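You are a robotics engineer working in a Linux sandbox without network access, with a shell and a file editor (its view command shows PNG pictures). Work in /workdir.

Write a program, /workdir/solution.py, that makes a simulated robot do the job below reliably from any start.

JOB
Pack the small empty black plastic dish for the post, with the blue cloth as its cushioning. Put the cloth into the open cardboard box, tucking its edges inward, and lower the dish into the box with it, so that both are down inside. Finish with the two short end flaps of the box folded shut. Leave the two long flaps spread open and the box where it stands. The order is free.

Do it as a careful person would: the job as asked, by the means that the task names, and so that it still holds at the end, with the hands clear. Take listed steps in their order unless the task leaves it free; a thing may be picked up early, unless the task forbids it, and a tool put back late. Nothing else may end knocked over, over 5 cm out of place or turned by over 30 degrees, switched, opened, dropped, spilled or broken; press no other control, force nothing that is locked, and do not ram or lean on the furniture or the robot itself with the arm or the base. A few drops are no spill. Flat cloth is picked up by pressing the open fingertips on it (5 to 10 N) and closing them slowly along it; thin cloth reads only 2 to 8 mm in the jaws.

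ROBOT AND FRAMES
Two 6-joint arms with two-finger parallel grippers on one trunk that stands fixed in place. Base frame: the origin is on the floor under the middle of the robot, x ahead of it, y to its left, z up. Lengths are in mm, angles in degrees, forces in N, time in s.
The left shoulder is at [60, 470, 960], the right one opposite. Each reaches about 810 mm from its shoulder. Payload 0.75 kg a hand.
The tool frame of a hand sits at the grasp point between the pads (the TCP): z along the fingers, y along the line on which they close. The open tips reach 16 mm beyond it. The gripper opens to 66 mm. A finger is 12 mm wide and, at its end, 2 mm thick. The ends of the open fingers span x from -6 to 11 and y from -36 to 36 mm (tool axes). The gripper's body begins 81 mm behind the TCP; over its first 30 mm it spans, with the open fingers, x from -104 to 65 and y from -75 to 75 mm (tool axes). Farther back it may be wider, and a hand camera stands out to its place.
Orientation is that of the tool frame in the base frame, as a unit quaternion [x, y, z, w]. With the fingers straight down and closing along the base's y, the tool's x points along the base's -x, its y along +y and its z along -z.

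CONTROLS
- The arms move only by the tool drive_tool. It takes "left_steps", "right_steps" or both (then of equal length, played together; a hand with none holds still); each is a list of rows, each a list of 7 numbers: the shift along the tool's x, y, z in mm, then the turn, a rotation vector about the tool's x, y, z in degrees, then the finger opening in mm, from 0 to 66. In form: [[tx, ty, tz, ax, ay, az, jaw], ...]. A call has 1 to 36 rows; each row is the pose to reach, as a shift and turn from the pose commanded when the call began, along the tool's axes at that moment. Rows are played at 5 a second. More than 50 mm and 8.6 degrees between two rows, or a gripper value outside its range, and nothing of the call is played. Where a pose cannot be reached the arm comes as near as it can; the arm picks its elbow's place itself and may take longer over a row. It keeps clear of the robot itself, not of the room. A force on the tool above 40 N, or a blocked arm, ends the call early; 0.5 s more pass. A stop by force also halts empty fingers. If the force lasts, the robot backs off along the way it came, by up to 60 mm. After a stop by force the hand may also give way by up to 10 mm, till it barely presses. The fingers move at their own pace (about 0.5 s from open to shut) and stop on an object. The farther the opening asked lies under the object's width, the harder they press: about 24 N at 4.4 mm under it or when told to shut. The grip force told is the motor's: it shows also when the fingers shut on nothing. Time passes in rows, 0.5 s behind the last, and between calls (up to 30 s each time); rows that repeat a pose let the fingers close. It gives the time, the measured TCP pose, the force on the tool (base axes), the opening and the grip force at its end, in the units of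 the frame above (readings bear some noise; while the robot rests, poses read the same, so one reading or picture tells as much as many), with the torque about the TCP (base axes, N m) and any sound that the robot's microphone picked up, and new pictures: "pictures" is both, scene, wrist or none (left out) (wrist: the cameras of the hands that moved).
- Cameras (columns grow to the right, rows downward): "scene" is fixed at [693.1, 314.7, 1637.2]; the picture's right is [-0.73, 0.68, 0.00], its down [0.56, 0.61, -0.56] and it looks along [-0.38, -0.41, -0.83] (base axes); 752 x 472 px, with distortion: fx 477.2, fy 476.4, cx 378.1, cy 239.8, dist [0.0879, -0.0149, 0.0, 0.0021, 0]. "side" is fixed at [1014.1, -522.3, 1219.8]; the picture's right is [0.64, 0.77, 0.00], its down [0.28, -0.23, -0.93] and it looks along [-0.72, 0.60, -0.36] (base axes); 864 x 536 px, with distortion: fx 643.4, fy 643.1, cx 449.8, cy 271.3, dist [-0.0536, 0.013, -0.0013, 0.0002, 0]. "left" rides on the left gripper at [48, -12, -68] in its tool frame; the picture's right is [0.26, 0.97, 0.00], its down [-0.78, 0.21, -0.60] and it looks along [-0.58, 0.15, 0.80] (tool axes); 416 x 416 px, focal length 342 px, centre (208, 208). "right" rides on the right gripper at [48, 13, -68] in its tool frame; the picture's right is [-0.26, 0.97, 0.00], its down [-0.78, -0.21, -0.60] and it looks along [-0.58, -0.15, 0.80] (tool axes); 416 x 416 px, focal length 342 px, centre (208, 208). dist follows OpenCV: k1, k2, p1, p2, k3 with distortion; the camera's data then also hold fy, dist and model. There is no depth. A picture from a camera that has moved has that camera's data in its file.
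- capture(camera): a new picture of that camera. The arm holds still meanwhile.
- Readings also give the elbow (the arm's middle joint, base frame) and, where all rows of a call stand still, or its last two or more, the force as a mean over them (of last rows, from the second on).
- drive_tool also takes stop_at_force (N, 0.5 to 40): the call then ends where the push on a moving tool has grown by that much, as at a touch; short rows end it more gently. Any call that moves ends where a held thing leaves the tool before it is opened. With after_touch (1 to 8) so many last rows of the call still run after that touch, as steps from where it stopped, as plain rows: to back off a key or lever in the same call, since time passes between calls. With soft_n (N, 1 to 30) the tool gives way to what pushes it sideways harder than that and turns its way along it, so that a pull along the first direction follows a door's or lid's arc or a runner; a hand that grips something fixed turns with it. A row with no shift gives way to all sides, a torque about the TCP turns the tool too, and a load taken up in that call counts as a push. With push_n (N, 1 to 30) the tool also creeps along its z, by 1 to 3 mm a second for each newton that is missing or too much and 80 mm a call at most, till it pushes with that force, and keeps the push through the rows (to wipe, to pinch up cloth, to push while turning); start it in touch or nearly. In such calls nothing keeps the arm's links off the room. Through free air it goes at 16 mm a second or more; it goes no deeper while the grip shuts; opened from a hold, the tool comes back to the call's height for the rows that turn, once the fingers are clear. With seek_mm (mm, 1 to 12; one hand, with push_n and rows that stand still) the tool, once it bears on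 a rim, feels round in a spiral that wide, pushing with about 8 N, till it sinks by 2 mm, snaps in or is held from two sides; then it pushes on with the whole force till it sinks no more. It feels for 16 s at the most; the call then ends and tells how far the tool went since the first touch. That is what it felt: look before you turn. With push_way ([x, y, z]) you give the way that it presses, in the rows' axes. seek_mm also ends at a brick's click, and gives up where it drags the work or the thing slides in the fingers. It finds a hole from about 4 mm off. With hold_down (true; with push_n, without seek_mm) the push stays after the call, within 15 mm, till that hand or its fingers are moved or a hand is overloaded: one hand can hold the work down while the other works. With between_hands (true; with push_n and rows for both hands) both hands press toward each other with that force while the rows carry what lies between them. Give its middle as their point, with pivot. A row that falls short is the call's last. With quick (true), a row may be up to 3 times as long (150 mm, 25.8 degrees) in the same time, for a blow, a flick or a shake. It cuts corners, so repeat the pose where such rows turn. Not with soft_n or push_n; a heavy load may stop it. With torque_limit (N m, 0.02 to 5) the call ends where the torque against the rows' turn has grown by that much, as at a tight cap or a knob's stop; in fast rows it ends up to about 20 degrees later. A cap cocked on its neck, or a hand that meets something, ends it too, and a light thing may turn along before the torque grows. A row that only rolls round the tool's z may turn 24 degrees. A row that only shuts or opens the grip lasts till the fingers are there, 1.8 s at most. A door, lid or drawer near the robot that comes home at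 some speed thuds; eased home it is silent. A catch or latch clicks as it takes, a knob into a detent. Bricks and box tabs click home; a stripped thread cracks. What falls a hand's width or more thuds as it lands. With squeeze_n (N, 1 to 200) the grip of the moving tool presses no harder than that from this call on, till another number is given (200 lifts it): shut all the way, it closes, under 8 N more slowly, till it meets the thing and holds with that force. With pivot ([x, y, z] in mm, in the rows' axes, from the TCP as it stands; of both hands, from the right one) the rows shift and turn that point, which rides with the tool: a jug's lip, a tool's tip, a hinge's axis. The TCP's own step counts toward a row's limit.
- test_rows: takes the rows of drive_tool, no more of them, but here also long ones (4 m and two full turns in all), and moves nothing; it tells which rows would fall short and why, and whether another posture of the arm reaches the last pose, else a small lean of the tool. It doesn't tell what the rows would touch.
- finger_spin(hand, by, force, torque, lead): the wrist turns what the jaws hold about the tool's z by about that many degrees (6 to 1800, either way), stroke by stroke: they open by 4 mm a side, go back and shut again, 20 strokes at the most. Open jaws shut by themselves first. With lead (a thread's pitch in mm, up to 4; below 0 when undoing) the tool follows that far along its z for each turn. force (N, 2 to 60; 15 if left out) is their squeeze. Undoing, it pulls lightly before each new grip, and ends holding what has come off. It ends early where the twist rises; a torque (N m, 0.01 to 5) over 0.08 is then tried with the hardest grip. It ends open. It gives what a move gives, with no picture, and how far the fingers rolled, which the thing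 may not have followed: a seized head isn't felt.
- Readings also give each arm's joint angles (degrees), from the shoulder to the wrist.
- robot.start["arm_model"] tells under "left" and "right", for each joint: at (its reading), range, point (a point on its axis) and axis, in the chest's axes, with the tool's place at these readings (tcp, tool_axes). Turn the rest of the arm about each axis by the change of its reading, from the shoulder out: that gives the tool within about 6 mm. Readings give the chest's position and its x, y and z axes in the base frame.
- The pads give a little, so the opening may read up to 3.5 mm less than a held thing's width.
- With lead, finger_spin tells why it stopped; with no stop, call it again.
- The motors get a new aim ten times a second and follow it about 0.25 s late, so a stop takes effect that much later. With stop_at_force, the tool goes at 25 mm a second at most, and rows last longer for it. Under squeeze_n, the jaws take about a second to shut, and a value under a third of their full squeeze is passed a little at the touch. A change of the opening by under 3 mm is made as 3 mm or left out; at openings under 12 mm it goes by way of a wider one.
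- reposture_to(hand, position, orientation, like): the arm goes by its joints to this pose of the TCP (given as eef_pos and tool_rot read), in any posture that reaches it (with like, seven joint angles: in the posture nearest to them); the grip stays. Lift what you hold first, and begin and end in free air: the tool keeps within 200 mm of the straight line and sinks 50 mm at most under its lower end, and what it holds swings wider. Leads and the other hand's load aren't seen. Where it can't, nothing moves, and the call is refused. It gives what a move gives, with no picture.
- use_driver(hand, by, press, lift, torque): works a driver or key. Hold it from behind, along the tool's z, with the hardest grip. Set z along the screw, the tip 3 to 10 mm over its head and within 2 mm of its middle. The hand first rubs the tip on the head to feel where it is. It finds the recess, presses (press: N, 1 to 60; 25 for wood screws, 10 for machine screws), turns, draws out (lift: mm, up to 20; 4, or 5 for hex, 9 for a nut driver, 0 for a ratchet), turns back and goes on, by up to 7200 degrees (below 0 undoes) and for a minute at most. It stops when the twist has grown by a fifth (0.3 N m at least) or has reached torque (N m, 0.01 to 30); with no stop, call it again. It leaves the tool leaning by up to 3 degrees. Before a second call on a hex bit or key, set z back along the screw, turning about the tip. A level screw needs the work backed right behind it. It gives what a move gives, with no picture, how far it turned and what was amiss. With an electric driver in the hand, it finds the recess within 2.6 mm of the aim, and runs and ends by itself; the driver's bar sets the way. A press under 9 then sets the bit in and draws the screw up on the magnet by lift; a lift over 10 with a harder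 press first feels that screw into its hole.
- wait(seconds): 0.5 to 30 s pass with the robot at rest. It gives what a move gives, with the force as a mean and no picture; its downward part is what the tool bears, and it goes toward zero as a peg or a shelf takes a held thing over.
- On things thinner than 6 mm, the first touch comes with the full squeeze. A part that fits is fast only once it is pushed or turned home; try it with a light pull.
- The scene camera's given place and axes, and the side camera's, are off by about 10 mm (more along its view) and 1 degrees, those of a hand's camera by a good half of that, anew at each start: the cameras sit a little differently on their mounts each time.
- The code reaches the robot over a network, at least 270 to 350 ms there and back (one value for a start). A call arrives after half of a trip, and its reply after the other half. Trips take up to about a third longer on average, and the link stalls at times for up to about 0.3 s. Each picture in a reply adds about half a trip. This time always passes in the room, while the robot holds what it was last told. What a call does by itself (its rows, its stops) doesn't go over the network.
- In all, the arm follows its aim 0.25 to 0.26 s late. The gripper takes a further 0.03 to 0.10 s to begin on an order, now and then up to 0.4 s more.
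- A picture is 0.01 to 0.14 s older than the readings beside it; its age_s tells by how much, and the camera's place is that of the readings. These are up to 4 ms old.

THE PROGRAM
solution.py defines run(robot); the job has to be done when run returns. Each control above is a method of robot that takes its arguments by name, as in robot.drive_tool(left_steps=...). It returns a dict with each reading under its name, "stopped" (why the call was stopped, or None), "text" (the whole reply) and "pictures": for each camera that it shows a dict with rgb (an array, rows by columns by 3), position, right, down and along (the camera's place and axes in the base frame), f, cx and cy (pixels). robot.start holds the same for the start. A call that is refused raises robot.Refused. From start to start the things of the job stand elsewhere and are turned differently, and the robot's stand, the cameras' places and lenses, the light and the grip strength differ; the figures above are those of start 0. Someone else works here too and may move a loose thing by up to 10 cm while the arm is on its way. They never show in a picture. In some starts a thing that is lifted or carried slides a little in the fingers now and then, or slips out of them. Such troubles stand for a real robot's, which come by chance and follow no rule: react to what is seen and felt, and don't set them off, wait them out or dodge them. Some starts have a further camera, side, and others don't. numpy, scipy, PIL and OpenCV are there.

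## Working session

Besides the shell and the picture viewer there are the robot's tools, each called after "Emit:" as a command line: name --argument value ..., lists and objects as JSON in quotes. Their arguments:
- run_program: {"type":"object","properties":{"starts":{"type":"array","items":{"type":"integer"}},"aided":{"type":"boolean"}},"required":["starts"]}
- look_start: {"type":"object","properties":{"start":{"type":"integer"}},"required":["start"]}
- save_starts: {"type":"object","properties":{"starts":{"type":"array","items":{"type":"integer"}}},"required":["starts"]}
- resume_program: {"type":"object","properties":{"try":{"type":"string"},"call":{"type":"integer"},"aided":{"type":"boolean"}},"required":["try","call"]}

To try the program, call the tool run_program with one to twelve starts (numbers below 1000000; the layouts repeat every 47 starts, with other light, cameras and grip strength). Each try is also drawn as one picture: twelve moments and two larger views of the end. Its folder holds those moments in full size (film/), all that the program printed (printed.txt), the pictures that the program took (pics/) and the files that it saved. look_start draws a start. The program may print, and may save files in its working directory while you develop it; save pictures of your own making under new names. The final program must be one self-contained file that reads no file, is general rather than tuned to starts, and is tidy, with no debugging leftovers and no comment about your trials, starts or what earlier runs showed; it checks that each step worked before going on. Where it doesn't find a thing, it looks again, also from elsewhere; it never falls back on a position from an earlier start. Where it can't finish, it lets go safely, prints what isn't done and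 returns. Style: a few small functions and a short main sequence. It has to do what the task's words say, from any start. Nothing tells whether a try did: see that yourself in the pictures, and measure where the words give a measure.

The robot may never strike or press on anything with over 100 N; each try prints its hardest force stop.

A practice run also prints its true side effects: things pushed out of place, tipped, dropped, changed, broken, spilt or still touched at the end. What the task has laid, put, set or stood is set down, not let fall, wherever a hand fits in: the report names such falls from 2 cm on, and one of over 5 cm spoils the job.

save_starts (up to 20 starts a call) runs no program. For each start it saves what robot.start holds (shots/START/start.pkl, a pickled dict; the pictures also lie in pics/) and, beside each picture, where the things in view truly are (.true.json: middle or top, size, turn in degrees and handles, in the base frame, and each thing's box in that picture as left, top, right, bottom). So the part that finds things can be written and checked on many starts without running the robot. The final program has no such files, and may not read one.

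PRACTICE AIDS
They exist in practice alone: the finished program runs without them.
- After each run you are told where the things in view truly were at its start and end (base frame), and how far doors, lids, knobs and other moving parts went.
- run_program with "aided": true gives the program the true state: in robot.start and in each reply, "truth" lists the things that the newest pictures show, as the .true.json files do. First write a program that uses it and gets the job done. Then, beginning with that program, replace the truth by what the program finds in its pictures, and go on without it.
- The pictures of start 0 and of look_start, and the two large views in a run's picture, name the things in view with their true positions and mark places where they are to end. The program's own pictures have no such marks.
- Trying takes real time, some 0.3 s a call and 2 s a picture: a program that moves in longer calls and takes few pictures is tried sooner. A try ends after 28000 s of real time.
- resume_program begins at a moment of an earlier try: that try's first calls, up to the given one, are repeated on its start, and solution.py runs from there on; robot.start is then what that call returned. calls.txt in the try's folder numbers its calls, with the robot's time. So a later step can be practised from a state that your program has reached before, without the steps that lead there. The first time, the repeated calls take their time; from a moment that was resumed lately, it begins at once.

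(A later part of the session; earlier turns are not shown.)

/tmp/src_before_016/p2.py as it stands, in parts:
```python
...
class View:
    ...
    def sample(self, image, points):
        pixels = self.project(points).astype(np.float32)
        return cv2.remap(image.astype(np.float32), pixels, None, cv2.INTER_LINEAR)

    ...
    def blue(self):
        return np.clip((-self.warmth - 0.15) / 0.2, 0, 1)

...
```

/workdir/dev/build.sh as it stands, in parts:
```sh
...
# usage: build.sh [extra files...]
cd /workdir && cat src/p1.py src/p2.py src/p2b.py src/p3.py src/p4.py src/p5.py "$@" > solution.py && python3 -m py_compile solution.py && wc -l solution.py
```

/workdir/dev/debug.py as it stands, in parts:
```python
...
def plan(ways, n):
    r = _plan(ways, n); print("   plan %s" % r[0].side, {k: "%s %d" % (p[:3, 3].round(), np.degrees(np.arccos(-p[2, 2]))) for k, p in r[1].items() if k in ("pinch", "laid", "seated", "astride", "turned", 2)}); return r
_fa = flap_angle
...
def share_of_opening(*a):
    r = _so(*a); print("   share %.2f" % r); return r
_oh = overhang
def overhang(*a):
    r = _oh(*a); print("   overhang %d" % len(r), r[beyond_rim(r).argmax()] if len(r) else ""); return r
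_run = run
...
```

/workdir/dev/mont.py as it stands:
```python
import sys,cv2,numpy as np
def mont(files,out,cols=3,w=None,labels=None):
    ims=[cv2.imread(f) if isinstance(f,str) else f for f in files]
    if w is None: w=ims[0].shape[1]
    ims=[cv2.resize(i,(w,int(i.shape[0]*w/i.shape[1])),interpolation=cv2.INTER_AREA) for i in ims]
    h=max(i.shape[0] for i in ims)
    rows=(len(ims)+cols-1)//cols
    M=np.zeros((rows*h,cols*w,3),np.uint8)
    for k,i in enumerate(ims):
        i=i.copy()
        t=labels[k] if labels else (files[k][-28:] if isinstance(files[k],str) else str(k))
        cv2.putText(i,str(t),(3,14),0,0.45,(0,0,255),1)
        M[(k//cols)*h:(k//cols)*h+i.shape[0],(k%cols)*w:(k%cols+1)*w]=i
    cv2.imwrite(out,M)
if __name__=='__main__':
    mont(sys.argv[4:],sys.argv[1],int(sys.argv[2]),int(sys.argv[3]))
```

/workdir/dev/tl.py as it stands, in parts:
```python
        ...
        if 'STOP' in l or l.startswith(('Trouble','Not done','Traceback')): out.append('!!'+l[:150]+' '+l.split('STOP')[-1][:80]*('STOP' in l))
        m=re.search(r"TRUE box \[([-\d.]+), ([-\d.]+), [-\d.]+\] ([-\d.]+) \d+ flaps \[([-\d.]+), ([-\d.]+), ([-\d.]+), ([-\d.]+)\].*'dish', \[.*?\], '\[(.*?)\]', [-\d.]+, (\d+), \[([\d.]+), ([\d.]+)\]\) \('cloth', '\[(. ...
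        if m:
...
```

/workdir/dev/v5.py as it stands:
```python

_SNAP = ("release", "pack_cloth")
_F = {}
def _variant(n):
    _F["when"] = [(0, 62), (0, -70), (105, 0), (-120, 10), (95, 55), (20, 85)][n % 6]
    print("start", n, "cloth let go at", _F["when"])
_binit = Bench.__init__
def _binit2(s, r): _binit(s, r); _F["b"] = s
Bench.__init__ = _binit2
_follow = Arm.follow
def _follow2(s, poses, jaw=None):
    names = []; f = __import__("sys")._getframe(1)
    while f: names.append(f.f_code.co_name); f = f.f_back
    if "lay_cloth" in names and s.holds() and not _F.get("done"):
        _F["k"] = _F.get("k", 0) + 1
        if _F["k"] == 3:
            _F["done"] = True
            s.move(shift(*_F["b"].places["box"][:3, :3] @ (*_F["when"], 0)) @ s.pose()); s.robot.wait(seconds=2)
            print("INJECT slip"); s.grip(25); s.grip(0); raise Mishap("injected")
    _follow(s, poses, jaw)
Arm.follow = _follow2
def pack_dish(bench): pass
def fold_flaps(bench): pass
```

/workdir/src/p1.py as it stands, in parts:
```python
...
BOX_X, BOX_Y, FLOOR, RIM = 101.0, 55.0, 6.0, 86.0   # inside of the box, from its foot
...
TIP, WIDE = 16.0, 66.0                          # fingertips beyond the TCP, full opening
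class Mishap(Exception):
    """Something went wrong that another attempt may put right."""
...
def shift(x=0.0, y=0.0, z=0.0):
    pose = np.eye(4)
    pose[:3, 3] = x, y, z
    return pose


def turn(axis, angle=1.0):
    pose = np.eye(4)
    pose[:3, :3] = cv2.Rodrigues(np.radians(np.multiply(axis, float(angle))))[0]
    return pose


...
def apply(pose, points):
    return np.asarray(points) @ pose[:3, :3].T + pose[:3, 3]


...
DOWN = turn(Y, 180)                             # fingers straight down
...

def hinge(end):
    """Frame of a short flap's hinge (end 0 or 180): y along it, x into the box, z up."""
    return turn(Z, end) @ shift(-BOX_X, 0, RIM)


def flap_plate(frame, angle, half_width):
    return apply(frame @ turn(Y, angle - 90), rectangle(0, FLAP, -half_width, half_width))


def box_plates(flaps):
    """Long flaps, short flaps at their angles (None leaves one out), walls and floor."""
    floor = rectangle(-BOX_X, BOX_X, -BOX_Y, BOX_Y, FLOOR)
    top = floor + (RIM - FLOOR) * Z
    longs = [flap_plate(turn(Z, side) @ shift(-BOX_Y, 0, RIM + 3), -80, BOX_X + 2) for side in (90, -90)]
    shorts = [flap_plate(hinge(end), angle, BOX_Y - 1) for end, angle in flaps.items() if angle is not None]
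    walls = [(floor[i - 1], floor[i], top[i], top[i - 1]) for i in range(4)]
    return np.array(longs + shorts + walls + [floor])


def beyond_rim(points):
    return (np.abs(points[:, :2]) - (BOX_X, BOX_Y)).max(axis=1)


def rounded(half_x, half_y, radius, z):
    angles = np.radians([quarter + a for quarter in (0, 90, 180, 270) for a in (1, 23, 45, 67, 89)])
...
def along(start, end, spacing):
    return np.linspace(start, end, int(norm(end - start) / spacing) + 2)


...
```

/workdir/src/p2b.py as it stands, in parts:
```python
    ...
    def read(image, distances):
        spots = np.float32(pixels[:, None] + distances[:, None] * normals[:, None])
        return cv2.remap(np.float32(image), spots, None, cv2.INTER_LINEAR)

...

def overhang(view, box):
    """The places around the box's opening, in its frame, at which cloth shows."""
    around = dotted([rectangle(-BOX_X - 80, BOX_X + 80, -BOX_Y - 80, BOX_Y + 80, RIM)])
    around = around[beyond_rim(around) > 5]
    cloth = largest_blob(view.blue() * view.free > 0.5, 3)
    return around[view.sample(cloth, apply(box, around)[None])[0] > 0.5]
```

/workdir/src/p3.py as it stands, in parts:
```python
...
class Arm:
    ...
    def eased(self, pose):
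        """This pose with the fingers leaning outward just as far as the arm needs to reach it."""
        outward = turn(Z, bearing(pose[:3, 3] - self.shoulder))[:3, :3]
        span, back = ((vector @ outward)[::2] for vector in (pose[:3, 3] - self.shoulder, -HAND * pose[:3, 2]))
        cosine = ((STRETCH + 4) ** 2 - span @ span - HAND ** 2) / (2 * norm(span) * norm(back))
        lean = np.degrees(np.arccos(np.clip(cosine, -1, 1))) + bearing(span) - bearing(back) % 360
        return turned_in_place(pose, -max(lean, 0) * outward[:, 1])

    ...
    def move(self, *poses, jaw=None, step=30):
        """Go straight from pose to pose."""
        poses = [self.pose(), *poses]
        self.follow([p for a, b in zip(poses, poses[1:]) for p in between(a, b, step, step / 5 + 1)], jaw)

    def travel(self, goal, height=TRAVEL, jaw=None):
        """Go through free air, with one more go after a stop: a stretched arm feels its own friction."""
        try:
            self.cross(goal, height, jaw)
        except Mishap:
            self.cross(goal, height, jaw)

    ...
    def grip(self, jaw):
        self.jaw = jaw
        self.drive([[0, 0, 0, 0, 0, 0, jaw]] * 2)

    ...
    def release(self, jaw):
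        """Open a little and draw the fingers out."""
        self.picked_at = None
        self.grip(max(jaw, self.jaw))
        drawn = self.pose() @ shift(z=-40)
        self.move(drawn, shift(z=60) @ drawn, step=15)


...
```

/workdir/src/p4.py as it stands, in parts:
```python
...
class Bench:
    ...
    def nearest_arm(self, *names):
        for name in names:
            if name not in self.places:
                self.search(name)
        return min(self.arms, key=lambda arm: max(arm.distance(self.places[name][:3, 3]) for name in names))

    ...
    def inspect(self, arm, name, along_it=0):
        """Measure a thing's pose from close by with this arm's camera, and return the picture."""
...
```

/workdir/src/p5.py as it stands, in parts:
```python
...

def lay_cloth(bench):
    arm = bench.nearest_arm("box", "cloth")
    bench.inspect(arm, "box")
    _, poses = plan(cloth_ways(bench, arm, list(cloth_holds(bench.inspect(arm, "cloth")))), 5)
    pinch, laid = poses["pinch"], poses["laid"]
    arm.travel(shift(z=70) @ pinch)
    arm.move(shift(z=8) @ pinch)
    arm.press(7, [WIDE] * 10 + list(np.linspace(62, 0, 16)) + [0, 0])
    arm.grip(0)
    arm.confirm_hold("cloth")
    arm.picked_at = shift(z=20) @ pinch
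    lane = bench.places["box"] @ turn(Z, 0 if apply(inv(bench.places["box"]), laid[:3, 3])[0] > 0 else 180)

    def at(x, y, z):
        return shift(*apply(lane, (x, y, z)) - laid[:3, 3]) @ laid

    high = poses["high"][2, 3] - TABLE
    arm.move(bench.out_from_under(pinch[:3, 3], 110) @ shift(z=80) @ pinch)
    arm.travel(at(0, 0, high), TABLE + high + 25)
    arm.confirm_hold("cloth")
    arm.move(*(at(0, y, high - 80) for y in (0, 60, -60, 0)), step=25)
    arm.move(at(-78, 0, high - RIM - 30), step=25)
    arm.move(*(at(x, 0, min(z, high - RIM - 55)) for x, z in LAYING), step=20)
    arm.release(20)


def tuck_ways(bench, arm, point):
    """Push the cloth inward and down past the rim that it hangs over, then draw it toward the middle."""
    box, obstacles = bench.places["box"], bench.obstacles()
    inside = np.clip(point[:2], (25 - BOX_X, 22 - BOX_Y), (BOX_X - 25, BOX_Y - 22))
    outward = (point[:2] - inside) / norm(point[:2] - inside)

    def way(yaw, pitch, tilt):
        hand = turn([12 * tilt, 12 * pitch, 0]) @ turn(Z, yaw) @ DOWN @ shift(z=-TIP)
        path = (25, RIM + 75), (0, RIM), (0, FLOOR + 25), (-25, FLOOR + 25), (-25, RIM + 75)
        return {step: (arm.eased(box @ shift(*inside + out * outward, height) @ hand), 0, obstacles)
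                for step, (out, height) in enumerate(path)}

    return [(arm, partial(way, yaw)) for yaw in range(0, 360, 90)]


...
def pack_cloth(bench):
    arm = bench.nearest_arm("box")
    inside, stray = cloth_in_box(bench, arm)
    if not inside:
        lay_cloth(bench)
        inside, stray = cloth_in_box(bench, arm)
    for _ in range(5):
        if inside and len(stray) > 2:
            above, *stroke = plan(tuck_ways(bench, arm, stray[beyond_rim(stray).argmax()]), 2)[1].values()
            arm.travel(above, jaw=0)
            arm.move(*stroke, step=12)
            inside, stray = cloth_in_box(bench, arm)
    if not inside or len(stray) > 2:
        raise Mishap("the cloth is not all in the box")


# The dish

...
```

Emit:
run_program --starts '[12,13,14,15,16,17,0,1]' --aided true

```text
start 12: the program ran to its end; ended at 64 s after 24 calls; force stops 0; side effects: none; picture: runs/017_start12/film.png
truly, at the start (base frame, mm): wiping cloth middle [682.0, 128.0, 764.0], its own corners [[536.0, 253.0, 764.0], [556.0, -7.0, 765.0], [818.0, 9.0, 764.0], [799.0, 268.0, 765.0]], 100% lying open; box top [421.0, 74.0, 767.0], turned 105.0 degrees; small plastic tub middle [530.0, 338.0, 780.0], turned -1.0 degrees; left box flap middle [450.0, -38.0, 870.0], turned to -30.0 degrees (shut 90.0, open -12.0); right box flap middle [392.0, 186.0, 870.0], turned to -30.0 degrees (shut 90.0, open -12.0); rear box flap middle [342.0, 53.0, 854.0], turned to -80.0 degrees (shut 90.0, open -12.0); front box flap middle [500.0, 95.0, 854.0], turned to -80.0 degrees (shut 90.0, open -12.0); open cardboard box middle [421.0, 74.0, 804.0], turned 105.0 degrees
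truly, at the end (base frame, mm): wiping cloth middle [432.0, 57.0, 791.0], its own corners [[469.0, 40.0, 770.0], [397.0, -20.0, 808.0], [435.0, 171.0, 790.0], [418.0, -28.0, 806.0]], 29% lying open; box top [421.0, 74.0, 767.0], turned 105.0 degrees; small plastic tub middle [530.0, 338.0, 780.0], turned -1.0 degrees; left box flap middle [450.0, -38.0, 870.0], turned to -30.0 degrees (shut 90.0, open -12.0); right box flap middle [392.0, 186.0, 870.0], turned to -30.0 degrees (shut 90.0, open -12.0); rear box flap middle [342.0, 53.0, 854.0], turned to -80.0 degrees (shut 90.0, open -12.0)
truly, parts that move: left box flap turns from 90 (shut) to -12 (open) degrees: -30 at the start, -30 to -30 on the way, -30 at the end; right box flap turns from 90 (shut) to -12 (open) degrees: -30 at the start, -30 to -30 on the way, -30 at the end; rear box flap turns from 90 (shut) to -12 (open) degrees: -80 at the start, -80 to -80 on the way, -80 at the end; front box flap turns from 90 (shut) to -12 (open) degrees: -80 at the start, -80 to -80 on the way, -80 at the end

start 13: the program ran to its end; ended at 58 s after 23 calls; force stops 0; side effects: none; picture: runs/017_start13/film.png
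truly, at the start (base frame, mm): wiping cloth middle [608.0, -214.0, 764.0], its own corners [[593.0, -24.0, 764.0], [424.0, -221.0, 765.0], [620.0, -395.0, 764.0], [790.0, -198.0, 765.0]], 100% lying open; box top [419.0, -31.0, 767.0], turned -152.0 degrees; small plastic tub middle [595.0, 116.0, 780.0], turned 133.0 degrees; left box flap middle [521.0, 23.0, 870.0], turned to -30.0 degrees (shut 90.0, open -12.0); right box flap middle [316.0, -85.0, 870.0], turned to -30.0 degrees (shut 90.0, open -12.0); front box flap middle [380.0, 41.0, 854.0], turned to -80.0 degrees (shut 90.0, open -12.0); rear box flap middle [457.0, -103.0, 854.0], turned to -80.0 degrees (shut 90.0, open -12.0); open cardboard box middle [419.0, -31.0, 804.0], turned -152.0 degrees
truly, at the end (base frame, mm): wiping cloth middle [431.0, -33.0, 793.0], its own corners [[528.0, -33.0, 811.0], [528.0, -30.0, 776.0], [456.0, -70.0, 771.0], [420.0, -90.0, 820.0]], 25% lying open; box top [419.0, -31.0, 767.0], turned -152.0 degrees; small plastic tub middle [595.0, 116.0, 780.0], turned 133.0 degrees; left box flap middle [521.0, 23.0, 870.0], turned to -30.0 degrees (shut 90.0, open -12.0); right box flap middle [316.0, -85.0, 870.0], turned to -30.0 degrees (shut 90.0, open -12.0); rear box flap middle [457.0, -103.0, 854.0], turned to -80.0 degrees (shut 90.0, open -12.0); front box flap middle [380.0, 41.0, 854.0], turned to -80.0 degrees (shut 90.0, open -12.0)
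truly, parts that move: left box flap turns from 90 (shut) to -12 (open) degrees: -30 at the start, -30 to -30 on the way, -30 at the end; right box flap turns from 90 (shut) to -12 (open) degrees: -30 at the start, -30 to -30 on the way, -30 at the end; front box flap turns from 90 (shut) to -12 (open) degrees: -80 at the start, -80 to -80 on the way, -80 at the end; rear box flap turns from 90 (shut) to -12 (open) degrees: -80 at the start, -80 to -80 on the way, -80 at the end

start 14: the program ran to its end; ended at 78 s after 28 calls; force stops 0; side effects: none; picture: runs/017_start14/film.png
truly, at the start (base frame, mm): wiping cloth middle [732.0, 78.0, 764.0], its own corners [[586.0, 203.0, 764.0], [606.0, -57.0, 765.0], [868.0, -41.0, 764.0], [849.0, 218.0, 765.0]], 100% lying open; box top [474.0, 41.0, 767.0], turned 62.0 degrees; small plastic tub middle [573.0, 284.0, 780.0], turned -101.0 degrees; left box flap middle [420.0, -62.0, 870.0], turned to -30.0 degrees (shut 90.0, open -12.0); right box flap middle [528.0, 144.0, 870.0], turned to -30.0 degrees (shut 90.0, open -12.0); rear box flap middle [401.0, 79.0, 854.0], turned to -80.0 degrees (shut 90.0, open -12.0); front box flap middle [547.0, 3.0, 854.0], turned to -80.0 degrees (shut 90.0, open -12.0); open cardboard box middle [474.0, 41.0, 804.0], turned 62.0 degrees
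truly, at the end (base frame, mm): wiping cloth middle [491.0, 80.0, 796.0], its own corners [[519.0, 15.0, 858.0], [491.0, 137.0, 769.0], [485.0, 7.0, 781.0], [557.0, 88.0, 820.0]], 18% lying open; box top [474.0, 41.0, 767.0], turned 62.0 degrees; small plastic tub middle [575.0, 289.0, 780.0], turned -100.0 degrees; left box flap middle [420.0, -62.0, 870.0], turned to -30.0 degrees (shut 90.0, open -12.0); right box flap middle [530.0, 147.0, 866.0], turned to -42.2 degrees (shut 90.0, open -12.0); rear box flap middle [401.0, 79.0, 854.0], turned to -80.0 degrees (shut 90.0, open -12.0)
truly, parts that move: left box flap turns from 90 (shut) to -12 (open) degrees: -30 at the start, -30 to -30 on the way, -30 at the end; right box flap turns from 90 (shut) to -12 (open) degrees: -30 at the start, -42.2 to -30 on the way, -42.2 at the end; rear box flap turns from 90 (shut) to -12 (open) degrees: -80 at the start, -80 to -80 on the way, -80 at the end; front box flap turns from 90 (shut) to -12 (open) degrees: -80 at the start, -80 to -80 on the way, -80 at the end

start 15: the program ran to its end; ended at 307 s after 105 calls; force stops 0; side effects: none; picture: runs/017_start15/film.png
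truly, at the start (base frame, mm): wiping cloth middle [644.0, -250.0, 764.0], its own corners [[629.0, -59.0, 764.0], [459.0, -256.0, 765.0], [656.0, -430.0, 764.0], [826.0, -234.0, 765.0]], 100% lying open; box top [429.0, -88.0, 767.0], turned -123.0 degrees; small plastic tub middle [610.0, 83.0, 780.0], turned -178.0 degrees; left box flap middle [492.0, 9.0, 870.0], turned to -30.0 degrees (shut 90.0, open -12.0); right box flap middle [365.0, -184.0, 870.0], turned to -30.0 degrees (shut 90.0, open -12.0); rear box flap middle [497.0, -133.0, 854.0], turned to -80.0 degrees (shut 90.0, open -12.0); front box flap middle [360.0, -43.0, 854.0], turned to -80.0 degrees (shut 90.0, open -12.0); open cardboard box middle [429.0, -88.0, 804.0], turned -123.0 degrees
truly, at the end (base frame, mm): wiping cloth middle [359.0, -195.0, 834.0], its own corners [[397.0, -235.0, 857.0], [394.0, -142.0, 771.0], [382.0, -109.0, 808.0], [356.0, -238.0, 822.0]], 24% lying open; box top [439.0, -91.0, 767.0], turned -127.0 degrees; small plastic tub middle [610.0, 83.0, 780.0], turned -178.0 degrees; left box flap middle [509.0, 1.0, 870.0], turned to -30.0 degrees (shut 90.0, open -12.0); rear box flap middle [505.0, -140.0, 854.0], turned to -80.0 degrees (shut 90.0, open -12.0); front box flap middle [374.0, -42.0, 854.0], turned to -80.0 degrees (shut 90.0, open -12.0)
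truly, parts that move: left box flap turns from 90 (shut) to -12 (open) degrees: -30 at the start, -30 to -30 on the way, -30 at the end; right box flap turns from 90 (shut) to -12 (open) degrees: -30 at the start, -80 to -30 on the way, -80 at the end; rear box flap turns from 90 (shut) to -12 (open) degrees: -80 at the start, -80 to -80 on the way, -80 at the end; front box flap turns from 90 (shut) to -12 (open) degrees: -80 at the start, -80 to -80 on the way, -80 at the end

start 16: the program ran to its end; ended at 193 s after 89 calls; force stops 0; side effects: none; picture: runs/017_start16/film.png
truly, at the start (base frame, mm): wiping cloth middle [573.0, -179.0, 764.0], its own corners [[558.0, 12.0, 764.0], [388.0, -186.0, 765.0], [585.0, -360.0, 764.0], [755.0, -163.0, 765.0]], 100% lying open; box top [422.0, -12.0, 767.0], turned 44.0 degrees; small plastic tub middle [614.0, 69.0, 780.0], turned 47.0 degrees; left box flap middle [339.0, -92.0, 870.0], turned to -30.0 degrees (shut 90.0, open -12.0); right box flap middle [505.0, 68.0, 870.0], turned to -30.0 degrees (shut 90.0, open -12.0); rear box flap middle [365.0, 47.0, 854.0], turned to -80.0 degrees (shut 90.0, open -12.0); front box flap middle [479.0, -71.0, 854.0], turned to -80.0 degrees (shut 90.0, open -12.0); open cardboard box middle [422.0, -12.0, 804.0], turned 44.0 degrees
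truly, at the end (base frame, mm): wiping cloth middle [428.0, 13.0, 795.0], its own corners [[396.0, -15.0, 769.0], [426.0, -85.0, 772.0], [448.0, 80.0, 770.0], [402.0, 21.0, 799.0]], 25% lying open; box top [426.0, -14.0, 767.0], turned 63.0 degrees; small plastic tub middle [709.0, 116.0, 774.0], turned -42.0 degrees; left box flap middle [374.0, -119.0, 868.0], turned to -34.4 degrees (shut 90.0, open -12.0); right box flap middle [484.0, 100.0, 855.0], turned to -70.4 degrees (shut 90.0, open -12.0)
truly, parts that move: left box flap turns from 90 (shut) to -12 (open) degrees: -30 at the start, -34.4 to -30 on the way, -34.4 at the end; right box flap turns from 90 (shut) to -12 (open) degrees: -30 at the start, -80 to 11.5 on the way, -70.4 at the end; rear box flap turns from 90 (shut) to -12 (open) degrees: -80 at the start, -80 to -80 on the way, -80 at the end; front box flap turns from 90 (shut) to -12 (open) degrees: -80 at the start, -80 to -79.9 on the way, -80 at the end

start 17: the program ran to its end; ended at 119 s after 44 calls; force stops 0; side effects: none; picture: runs/017_start17/film.png
truly, at the start (base frame, mm): wiping cloth middle [573.0, -179.0, 764.0], its own corners [[558.0, 12.0, 764.0], [388.0, -185.0, 765.0], [585.0, -360.0, 764.0], [755.0, -163.0, 765.0]], 100% lying open; box top [382.0, -42.0, 767.0], turned -122.0 degrees; small plastic tub middle [586.0, 152.0, 780.0], turned -136.0 degrees; left box flap middle [444.0, 55.0, 870.0], turned to -30.0 degrees (shut 90.0, open -12.0); right box flap middle [320.0, -140.0, 870.0], turned to -30.0 degrees (shut 90.0, open -12.0); front box flap middle [313.0, 2.0, 854.0], turned to -80.0 degrees (shut 90.0, open -12.0); rear box flap middle [451.0, -86.0, 854.0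], turned to -80.0 degrees (shut 90.0, open -12.0); open cardboard box middle [382.0, -42.0, 804.0], turned -122.0 degrees
truly, at the end (base frame, mm): wiping cloth middle [378.0, -30.0, 791.0], its own corners [[348.0, -58.0, 776.0], [385.0, 60.0, 807.0], [322.0, -88.0, 822.0], [403.0, 45.0, 782.0]], 22% lying open; box top [382.0, -42.0, 767.0], turned -122.0 degrees; small plastic tub middle [586.0, 152.0, 780.0], turned -136.0 degrees; left box flap middle [444.0, 55.0, 870.0], turned to -30.1 degrees (shut 90.0, open -12.0); right box flap middle [320.0, -140.0, 870.0], turned to -30.1 degrees (shut 90.0, open -12.0); rear box flap middle [451.0, -86.0, 854.0], turned to -80.0 degrees (shut 90.0, open -12.0)
truly, parts that move: left box flap turns from 90 (shut) to -12 (open) degrees: -30 at the start, -30.1 to -30 on the way, -30.1 at the end; right box flap turns from 90 (shut) to -12 (open) degrees: -30 at the start, -30.1 to -30 on the way, -30.1 at the end; front box flap turns from 90 (shut) to -12 (open) degrees: -80 at the start, -80 to -80 on the way, -80 at the end; rear box flap turns from 90 (shut) to -12 (open) degrees: -80 at the start, -80 to -80 on the way, -80 at the end

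start 0: the program ran to its end; ended at 86 s after 33 calls; force stops 0; side effects: none; picture: runs/017_start0/film.png
truly, at the start (base frame, mm): wiping cloth middle [573.0, -179.0, 764.0], its own corners [[558.0, 12.0, 764.0], [388.0, -185.0, 765.0], [585.0, -360.0, 764.0], [755.0, -163.0, 765.0]], 100% lying open; box top [343.0, -61.0, 767.0], turned 40.0 degrees; small plastic tub middle [513.0, 127.0, 780.0], turned -59.0 degrees; left box flap middle [254.0, -136.0, 870.0], turned to -30.0 degrees (shut 90.0, open -12.0); right box flap middle [432.0, 13.0, 870.0], turned to -30.0 degrees (shut 90.0, open -12.0); rear box flap middle [290.0, 1.0, 854.0], turned to -80.0 degrees (shut 90.0, open -12.0); front box flap middle [396.0, -124.0, 854.0], turned to -80.0 degrees (shut 90.0, open -12.0); open cardboard box middle [343.0, -61.0, 804.0], turned 40.0 degrees
truly, at the end (base frame, mm): wiping cloth middle [316.0, -72.0, 789.0], its own corners [[397.0, -3.0, 781.0], [338.0, -12.0, 770.0], [299.0, -11.0, 815.0], [254.0, -103.0, 770.0]], 23% lying open; box top [331.0, -53.0, 767.0], turned 39.0 degrees; small plastic tub middle [513.0, 127.0, 780.0], turned -59.0 degrees; left box flap middle [241.0, -126.0, 870.0], turned to -30.1 degrees (shut 90.0, open -12.0); right box flap middle [421.0, 20.0, 870.0], turned to -30.0 degrees (shut 90.0, open -12.0); front box flap middle [382.0, -117.0, 854.0], turned to -80.0 degrees (shut 90.0, open -12.0)
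truly, parts that move: left box flap turns from 90 (shut) to -12 (open) degrees: -30 at the start, -30.1 to -30 on the way, -30.1 at the end; right box flap turns from 90 (shut) to -12 (open) degrees: -30 at the start, -30 to -30 on the way, -30 at the end; rear box flap turns from 90 (shut) to -12 (open) degrees: -80 at the start, -80 to -80 on the way, -80 at the end; front box flap turns from 90 (shut) to -12 (open) degrees: -80 at the start, -80 to -80 on the way, -80 at the end

start 1: the program ran to its end; ended at 197 s after 96 calls; force stops 0; side effects: rag on the floor; picture: runs/017_start1/film.png
truly, at the start (base frame, mm): wiping cloth middle [632.0, -21.0, 764.0], its own corners [[486.0, 103.0, 764.0], [506.0, -157.0, 765.0], [768.0, -141.0, 764.0], [749.0, 119.0, 765.0]], 100% lying open; box top [372.0, -2.0, 767.0], turned -90.0 degrees; small plastic tub middle [392.0, 185.0, 780.0], turned -5.0 degrees; left box flap middle [371.0, 114.0, 870.0], turned to -30.0 degrees (shut 90.0, open -12.0); right box flap middle [373.0, -118.0, 870.0], turned to -30.0 degrees (shut 90.0, open -12.0); front box flap middle [290.0, -3.0, 854.0], turned to -80.0 degrees (shut 90.0, open -12.0); rear box flap middle [454.0, -1.0, 854.0], turned to -80.0 degrees (shut 90.0, open -12.0); open cardboard box middle [372.0, -2.0, 804.0], turned -90.0 degrees
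truly, at the end (base frame, mm): small plastic tub middle [392.0, 185.0, 780.0], turned -5.0 degrees; left box flap middle [384.0, 127.0, 868.0], turned to -35.1 degrees (shut 90.0, open -12.0); right box flap middle [403.0, -106.0, 870.0], turned to -30.0 degrees (shut 90.0, open -12.0)
truly, parts that move: left box flap turns from 90 (shut) to -12 (open) degrees: -30 at the start, -35.1 to -30 on the way, -35.1 at the end; right box flap turns from 90 (shut) to -12 (open) degrees: -30 at the start, -30 to -30 on the way, -30 at the end; front box flap turns from 90 (shut) to -12 (open) degrees: -80 at the start, -80 to -79.9 on the way, -79.9 at the end; rear box flap turns from 90 (shut) to -12 (open) degrees: -80 at the start, -80 to -80 on the way, -80 at the end
```

```bash
cd /workdir; for n in 12 13 14 15 16 17 0 1; do d=runs/017_start$n; echo "== $(head -1 $d/printed.txt)"; grep -v '^$' $d/printed.txt | grep -o "INJECT.*\|Trouble.*\|overhang.*\|share [0-9].*\|Packed.*\|Not done.*\|'cloth', '[^']*', [0-9.]*\|plan .* {2.*\|plan .* {'pinch.*" | uniq | sed "s/'cloth', //; s/  */ /g" | tr '\n' '|' | sed 's/.*INJECT//' | cut -c1-1100; echo; done; python3 dev/mont.py dev/m.png 4 320 runs/017_start1/film/*.png; python3 dev/mont.py dev/m1.png 4 320 runs/017_start15/film/*.png;  python3 dev/mont.py dev/m2.png 4 320 runs/017_start16/film/*.png
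```

```text
== start 12 cloth let go at (0, 62)
 slip|Trouble: injected|'[-19.3 -6.2 30. ]', 841.0|share 0.66|overhang 0 |Packed.|

== start 13 cloth let go at (0, -70)
 slip|Trouble: injected|'[-9.7 7.4 32. ]', 852.0|share 0.53|overhang 0 |Packed.|

== start 14 cloth let go at (105, 0)
 slip|Trouble: injected|'[44.9 -5.6 40. ]', 887.0|share 0.43|overhang 26 [ 23.6 -103.2 86. ]|plan left {2: '[503. 42. 807.] 15'}|'[42.4 3.3 35. ]', 858.0|share 0.42|overhang 0 |Packed.|

== start 15 cloth let go at (-120, 10)
 slip|Trouble: injected|'[130.3 -2.4 73. ]', 882.0|share 0.18|overhang 94 [-165.3 -79.4 86. ]|plan right {2: '[ 426. -160. 808.] 14'}|'[130.1 -1.5 73. ]', 882.0|share 0.18|overhang 98 [-165.3 -79.4 86. ]|plan right {2: '[ 428. -158. 808.] 14'}|'[129.8 -0.6 73. ]', 882.0|share 0.17|overhang 100 [-173.1 -71.5 86. ]|plan right {2: '[ 430. -155. 808.] 13'}|'[130.4 -1.5 73. ]', 882.0|share 0.16|overhang 88 [-165.3 -79.4 86. ]|plan right {2: '[ 433. -150. 808.] 14'}|'[130.4 -1.5 73. ]', 882.0|share 0.16|overhang 88 [-165.3 -79.4 86. ]|plan right {2: '[ 432. -153. 808.] 13'}|'[131. -2.3 73. ]', 882.0|share 0.16|overhang 88 [-165.3 -79.4 86. ]|Trouble: the cloth is not all in the box|'[131. -2.3 73. ]', 882.0|share 0.16|overhang 88 [-165.3 -79.4 86. ]|plan right {2: '[ 432. -152. 807.] 16'}|'[131. -2.3 73. ]', 882.0|share 0.16|overhang 97 [-173.1 -71.5 86. ]|plan right {2: '[ 432. -152. 808.] 13'}|'[131. -2.3 73. ]', 882.0|share 0.16|overhang 88 [-165.3 -79.4 86. ]|plan right {2: '[ 432. -154. 808.] 13'}|'[131. -2.3 73. ]', 882.0|share 0.17|overhang 90 [-165.3 -79.4 86. ]|plan right {2: '[ 4

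== start 16 cloth let go at (95, 55)
 slip|Trouble: injected|'[141.8 60.5 63. ]', 895.0|share 0.03|overhang 153 [181. -23.8 86. ]|'[141.8 60.5 63. ]', 895.0|Trouble: the cloth could not be measured|'[141.8 60.5 63. ]', 895.0|share 0.03|overhang 152 [181. 0. 86.]|'[141.8 60.5 63. ]', 895.0|plan left {'pinch': '[525. 107. 776.] 40', 'laid': '[467. 53. 833.] 1'}|'[23.6 10.9 34. ]', 847.0|'[25. 10.5 34. ]', 850.0|share 0.47|overhang 0 |Packed.|

== start 17 cloth let go at (20, 85)
 slip|Trouble: injected|'[-12.4 -82. 93. ]', 897.0|share 0.19|overhang 94 [ 0. 95.3 86. ]|plan right {2: '[360. -33. 808.] 11'}|'[ -7.8 -59.1 75. ]', 887.0|share 0.28|overhang 65 [-15.7 95.3 86. ]|plan right {2: '[352. -46. 808.] 11'}|'[-10.9 -41. 59. ]', 877.0|share 0.36|overhang 51 [ 0. 95.3 86. ]|plan right {2: '[360. -33. 808.] 11'}|'[-10.8 -18.5 40. ]', 891.0|share 0.43|overhang 23 [-7.9 95.3 86. ]|plan right {2: '[357. -40. 808.] 11'}|'[-8.1 -9.8 30. ]', 836.0|share 0.47|overhang 0 |Packed.|

== start 0 cloth let go at (0, 62)
 slip|Trouble: injected|'[-28.7 33.9 57. ]', 879.0|share 0.45|overhang 96 [-63. 119.1 86. ]|plan right {2: '[270. -76. 807.] 17'}|'[-23.7 8.9 36. ]', 863.0|share 0.53|overhang 22 [-7.9 87.4 86. ]|plan right {2: '[297. -42. 808.] 11'}|'[-23.6 -5.3 28. ]', 826.0|share 0.50|overhang 0 |Packed.|

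== start 1 cloth let go at (0, -70)
 slip|Trouble: injected|'[ -0. -99. 94.]', 912.0|share 0.11|overhang 154 [ -55.1 -135. 86. ]|plan right {2: '[326. 42. 808.] 8'}|'[ -15.7 -202.4 -699. ]', 150.0|share 0.00|overhang 0 |Trouble: the cloth is not all in the box|'[ -15.7 -202.4 -699. ]', 150.0|share 0.00|overhang 0 |'[ -15.7 -202.4 -699. ]', 150.0|Trouble: the cloth was not found|'[ -15.7 -202.4 -699. ]', 150.0|share 0.00|overhang 0 |'[ -15.7 -202.4 -699. ]', 150.0|Trouble: the cloth was not found|Not done: putting the cloth into the box, lowering the dish into the box, folding the short flaps shut|
```

View /workdir/dev/m.png

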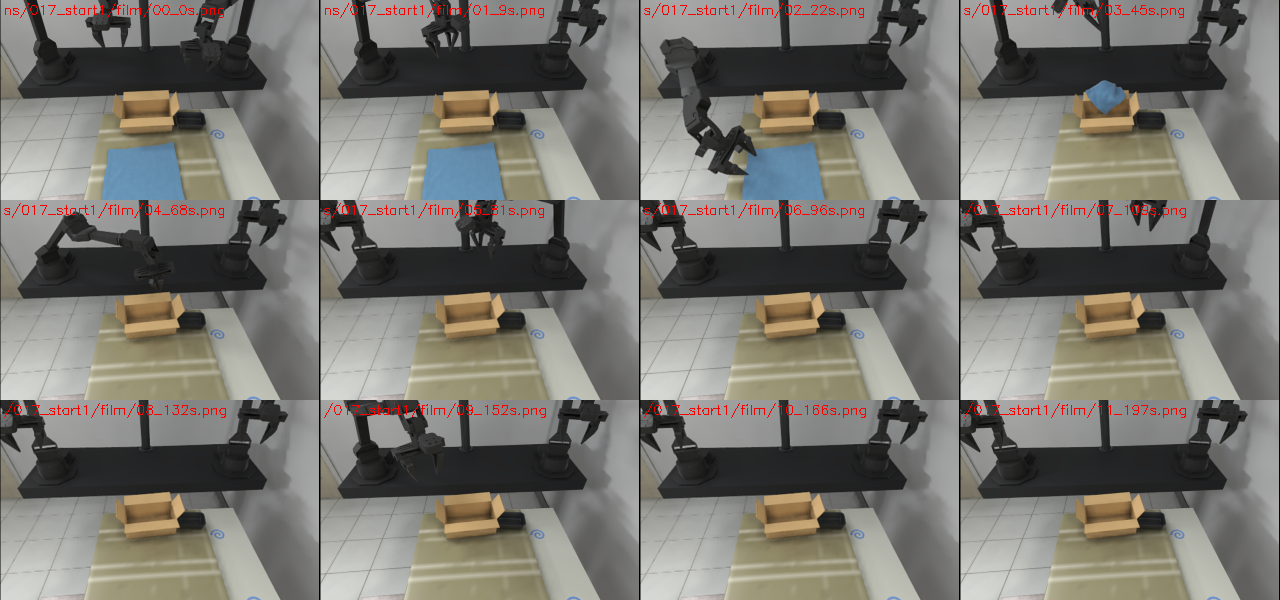

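View /workdir/dev/m1.png

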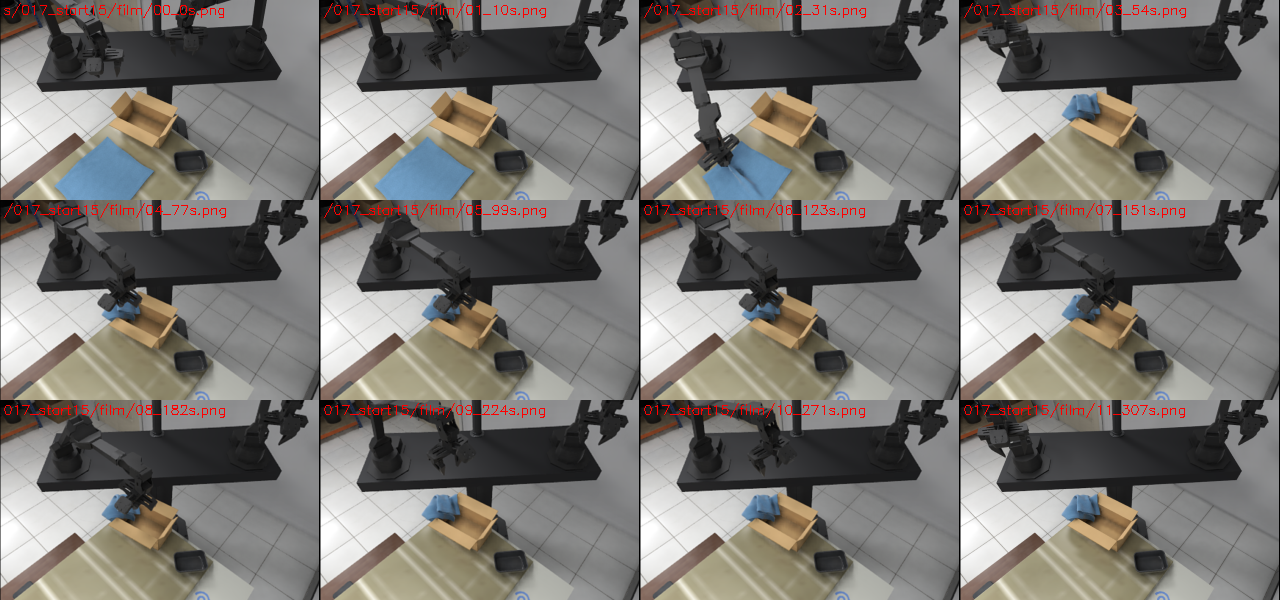

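View /workdir/dev/m2.png

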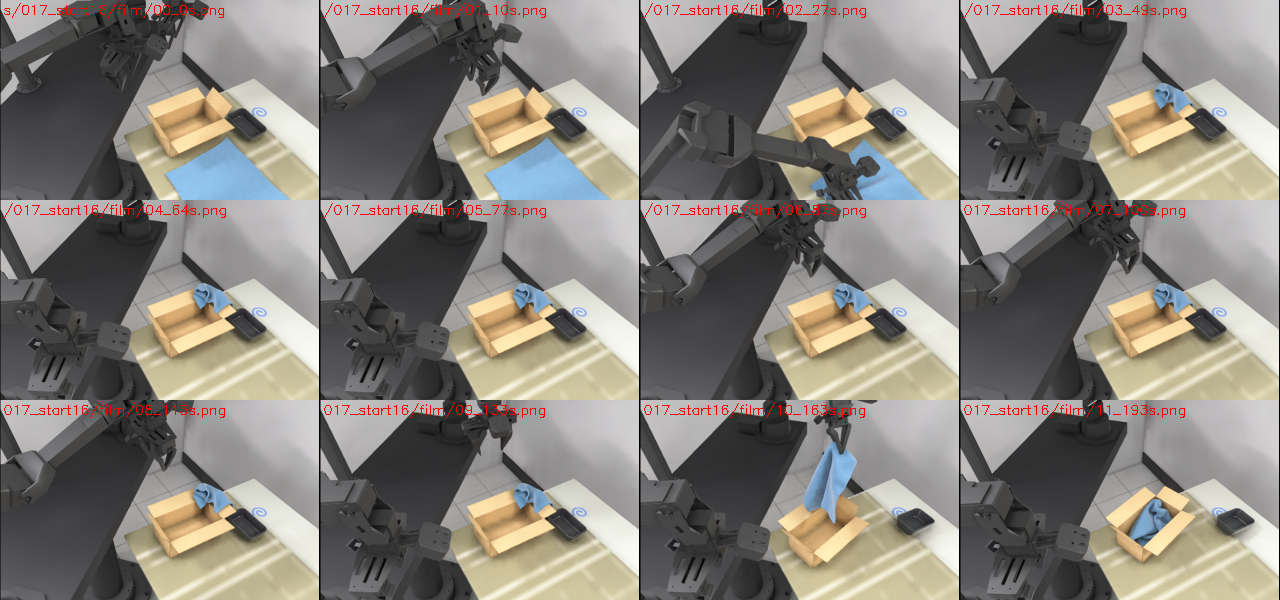

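```bash
cd /workdir; python3 - <<'E'
def sub(path, old, new):
    s=open(path).read(); assert s.count(old)==1,(path,old,s.count(old)); open(path,'w').write(s.replace(old,new))
sub('src/p1.py','''def beyond_rim(points):
    return (np.abs(points[:, :2]) - (BOX_X, BOX_Y)).max(axis=1)


''','')
sub('src/p1.py','''def hinge(end):
    """Frame of a short flap's hinge (end 0 or 180): y along it, x into the box, z up."""
    return turn(Z, end) @ shift(-BOX_X, 0, RIM)
''','''def hinge(side):
    """Frame of a flap's hinge (side 0 or 180: short, 90 or 270: long): y along it, x into the box, z up."""
    return turn(Z, side) @ shift(-BOX_Y if side % 180 else -BOX_X, 0, RIM)
''')
sub('src/p1.py','''flap_plate(turn(Z, side) @ shift(-BOX_Y, 0, RIM + 3), -80, BOX_X + 2) for side in (90, -90)]''','''flap_plate(hinge(side) @ shift(z=3), -80, BOX_X + 2) for side in (90, 270)]''')
s=open('src/p2b.py').read()
s=s[:s.index('def overhang')]+'''def overhang(view, box):
    """A frame on the rim (x inward) amid the longest stretch that the cloth hangs over, or None."""
    longest, middle = 2, None
    for side, half in zip((0, 90, 180, 270), (BOX_Y, BOX_X) * 2):
        line = along(-8 * X - half * Y, -8 * X + half * Y, 4)[1:-1]
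        covered = line[view.sample(view.blue() * view.free, apply(box @ hinge(side), line)[None])[0] > 0.5, 1]
        if len(covered) > longest:
            longest = len(covered)
            middle = box @ hinge(side) @ shift(y=np.clip(covered[longest // 2], 35 - half, half - 35))
    return middle
'''
open('src/p2b.py','w').write(s)
s=open('src/p5.py').read()
a,b=s.index('def tuck_ways'),s.index('# The dish')
s=s[:a]+'''def tuck_ways(bench, arm, rim):
    """Pinch the cloth where it crosses the rim, and draw it down the wall to the middle of the box."""
    obstacles, middle = bench.obstacles(), apply(inv(rim), bench.places["box"][:3, 3])[:2]
    path = {"above": (3, 0, 80), "pinch": (3, 0, 8), "inside": (22, 0, 8), "down": (22, 0, -50), "middle": (*middle, -50)}

    def way(flip, skew, pitch, tilt):
        hand = turn([12 * tilt, 12 * pitch, 0]) @ turn(Z, flip + 15 * skew) @ DOWN @ shift(z=-TIP)
        return {name: (arm.eased(rim @ shift(*point) @ hand), WIDE if name in ("above", "pinch") else 0, obstacles)
                for name, point in path.items()}

    return [(arm, partial(way, flip)) for flip in (0, 180)]


def tuck_cloth(bench, arm, rim):
    _, poses = plan(tuck_ways(bench, arm, rim), 3)
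    arm.travel(poses["above"])
    arm.move(poses["pinch"], step=12)
    arm.grip(0)
    arm.move(poses["inside"], poses["down"], poses["middle"], step=12)
    arm.release(20)


def pack_cloth(bench):
    """Lay the cloth into the box, and tuck in whatever hangs over the rim."""
    arm, laid = bench.nearest_arm("box"), False
    for _ in range(6):
        view, box = bench.inspect(arm, "box"), bench.places["box"]
        rim = overhang(view, box)
        if rim is not None:
            tuck_cloth(bench, arm, rim)
        elif share_of_opening(view, box, view.blue()) > 0.1:
            return
        elif not laid:
            lay_cloth(bench)
            laid = True
    raise Mishap("the cloth is not all in the box")


'''+s[b:]
s=s.replace('''        elif not laid:
            lay_cloth(bench)
            laid = True
''','''        else:
            lay_cloth(bench)
''').replace('arm, laid = bench.nearest_arm("box"), False','arm = bench.nearest_arm("box")')
open('src/p5.py','w').write(s)
s=open('dev/debug.py').read()
s=s.replace('''print("   overhang %d" % len(r), r[beyond_rim(r).argmax()] if len(r) else ""); return r''','''print("   overhang", None if r is None else (inv(a[1]) @ r)[:2, 3]); return r''').replace('"turned", 2)','"turned", "middle")')
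open('dev/debug.py','w').write(s)
s=open('dev/v5.py').read()
s=s.replace('[(0, 62), (0, -70), (105, 0), (-120, 10), (95, 55), (20, 85)][n % 6]','{12: (-30, 85), 13: (40, -90), 14: (105, 0), 15: (-120, 10), 16: (95, 55), 17: (20, 85), 0: (0, 62), 1: (0, -70)}[n]').replace('"pack_cloth")','"tuck_cloth")')
open('dev/v5.py','w').write(s)
E
dev/build.sh dev/key.py dev/v5.py dev/debug.py
```

```text
1036 solution.py
```

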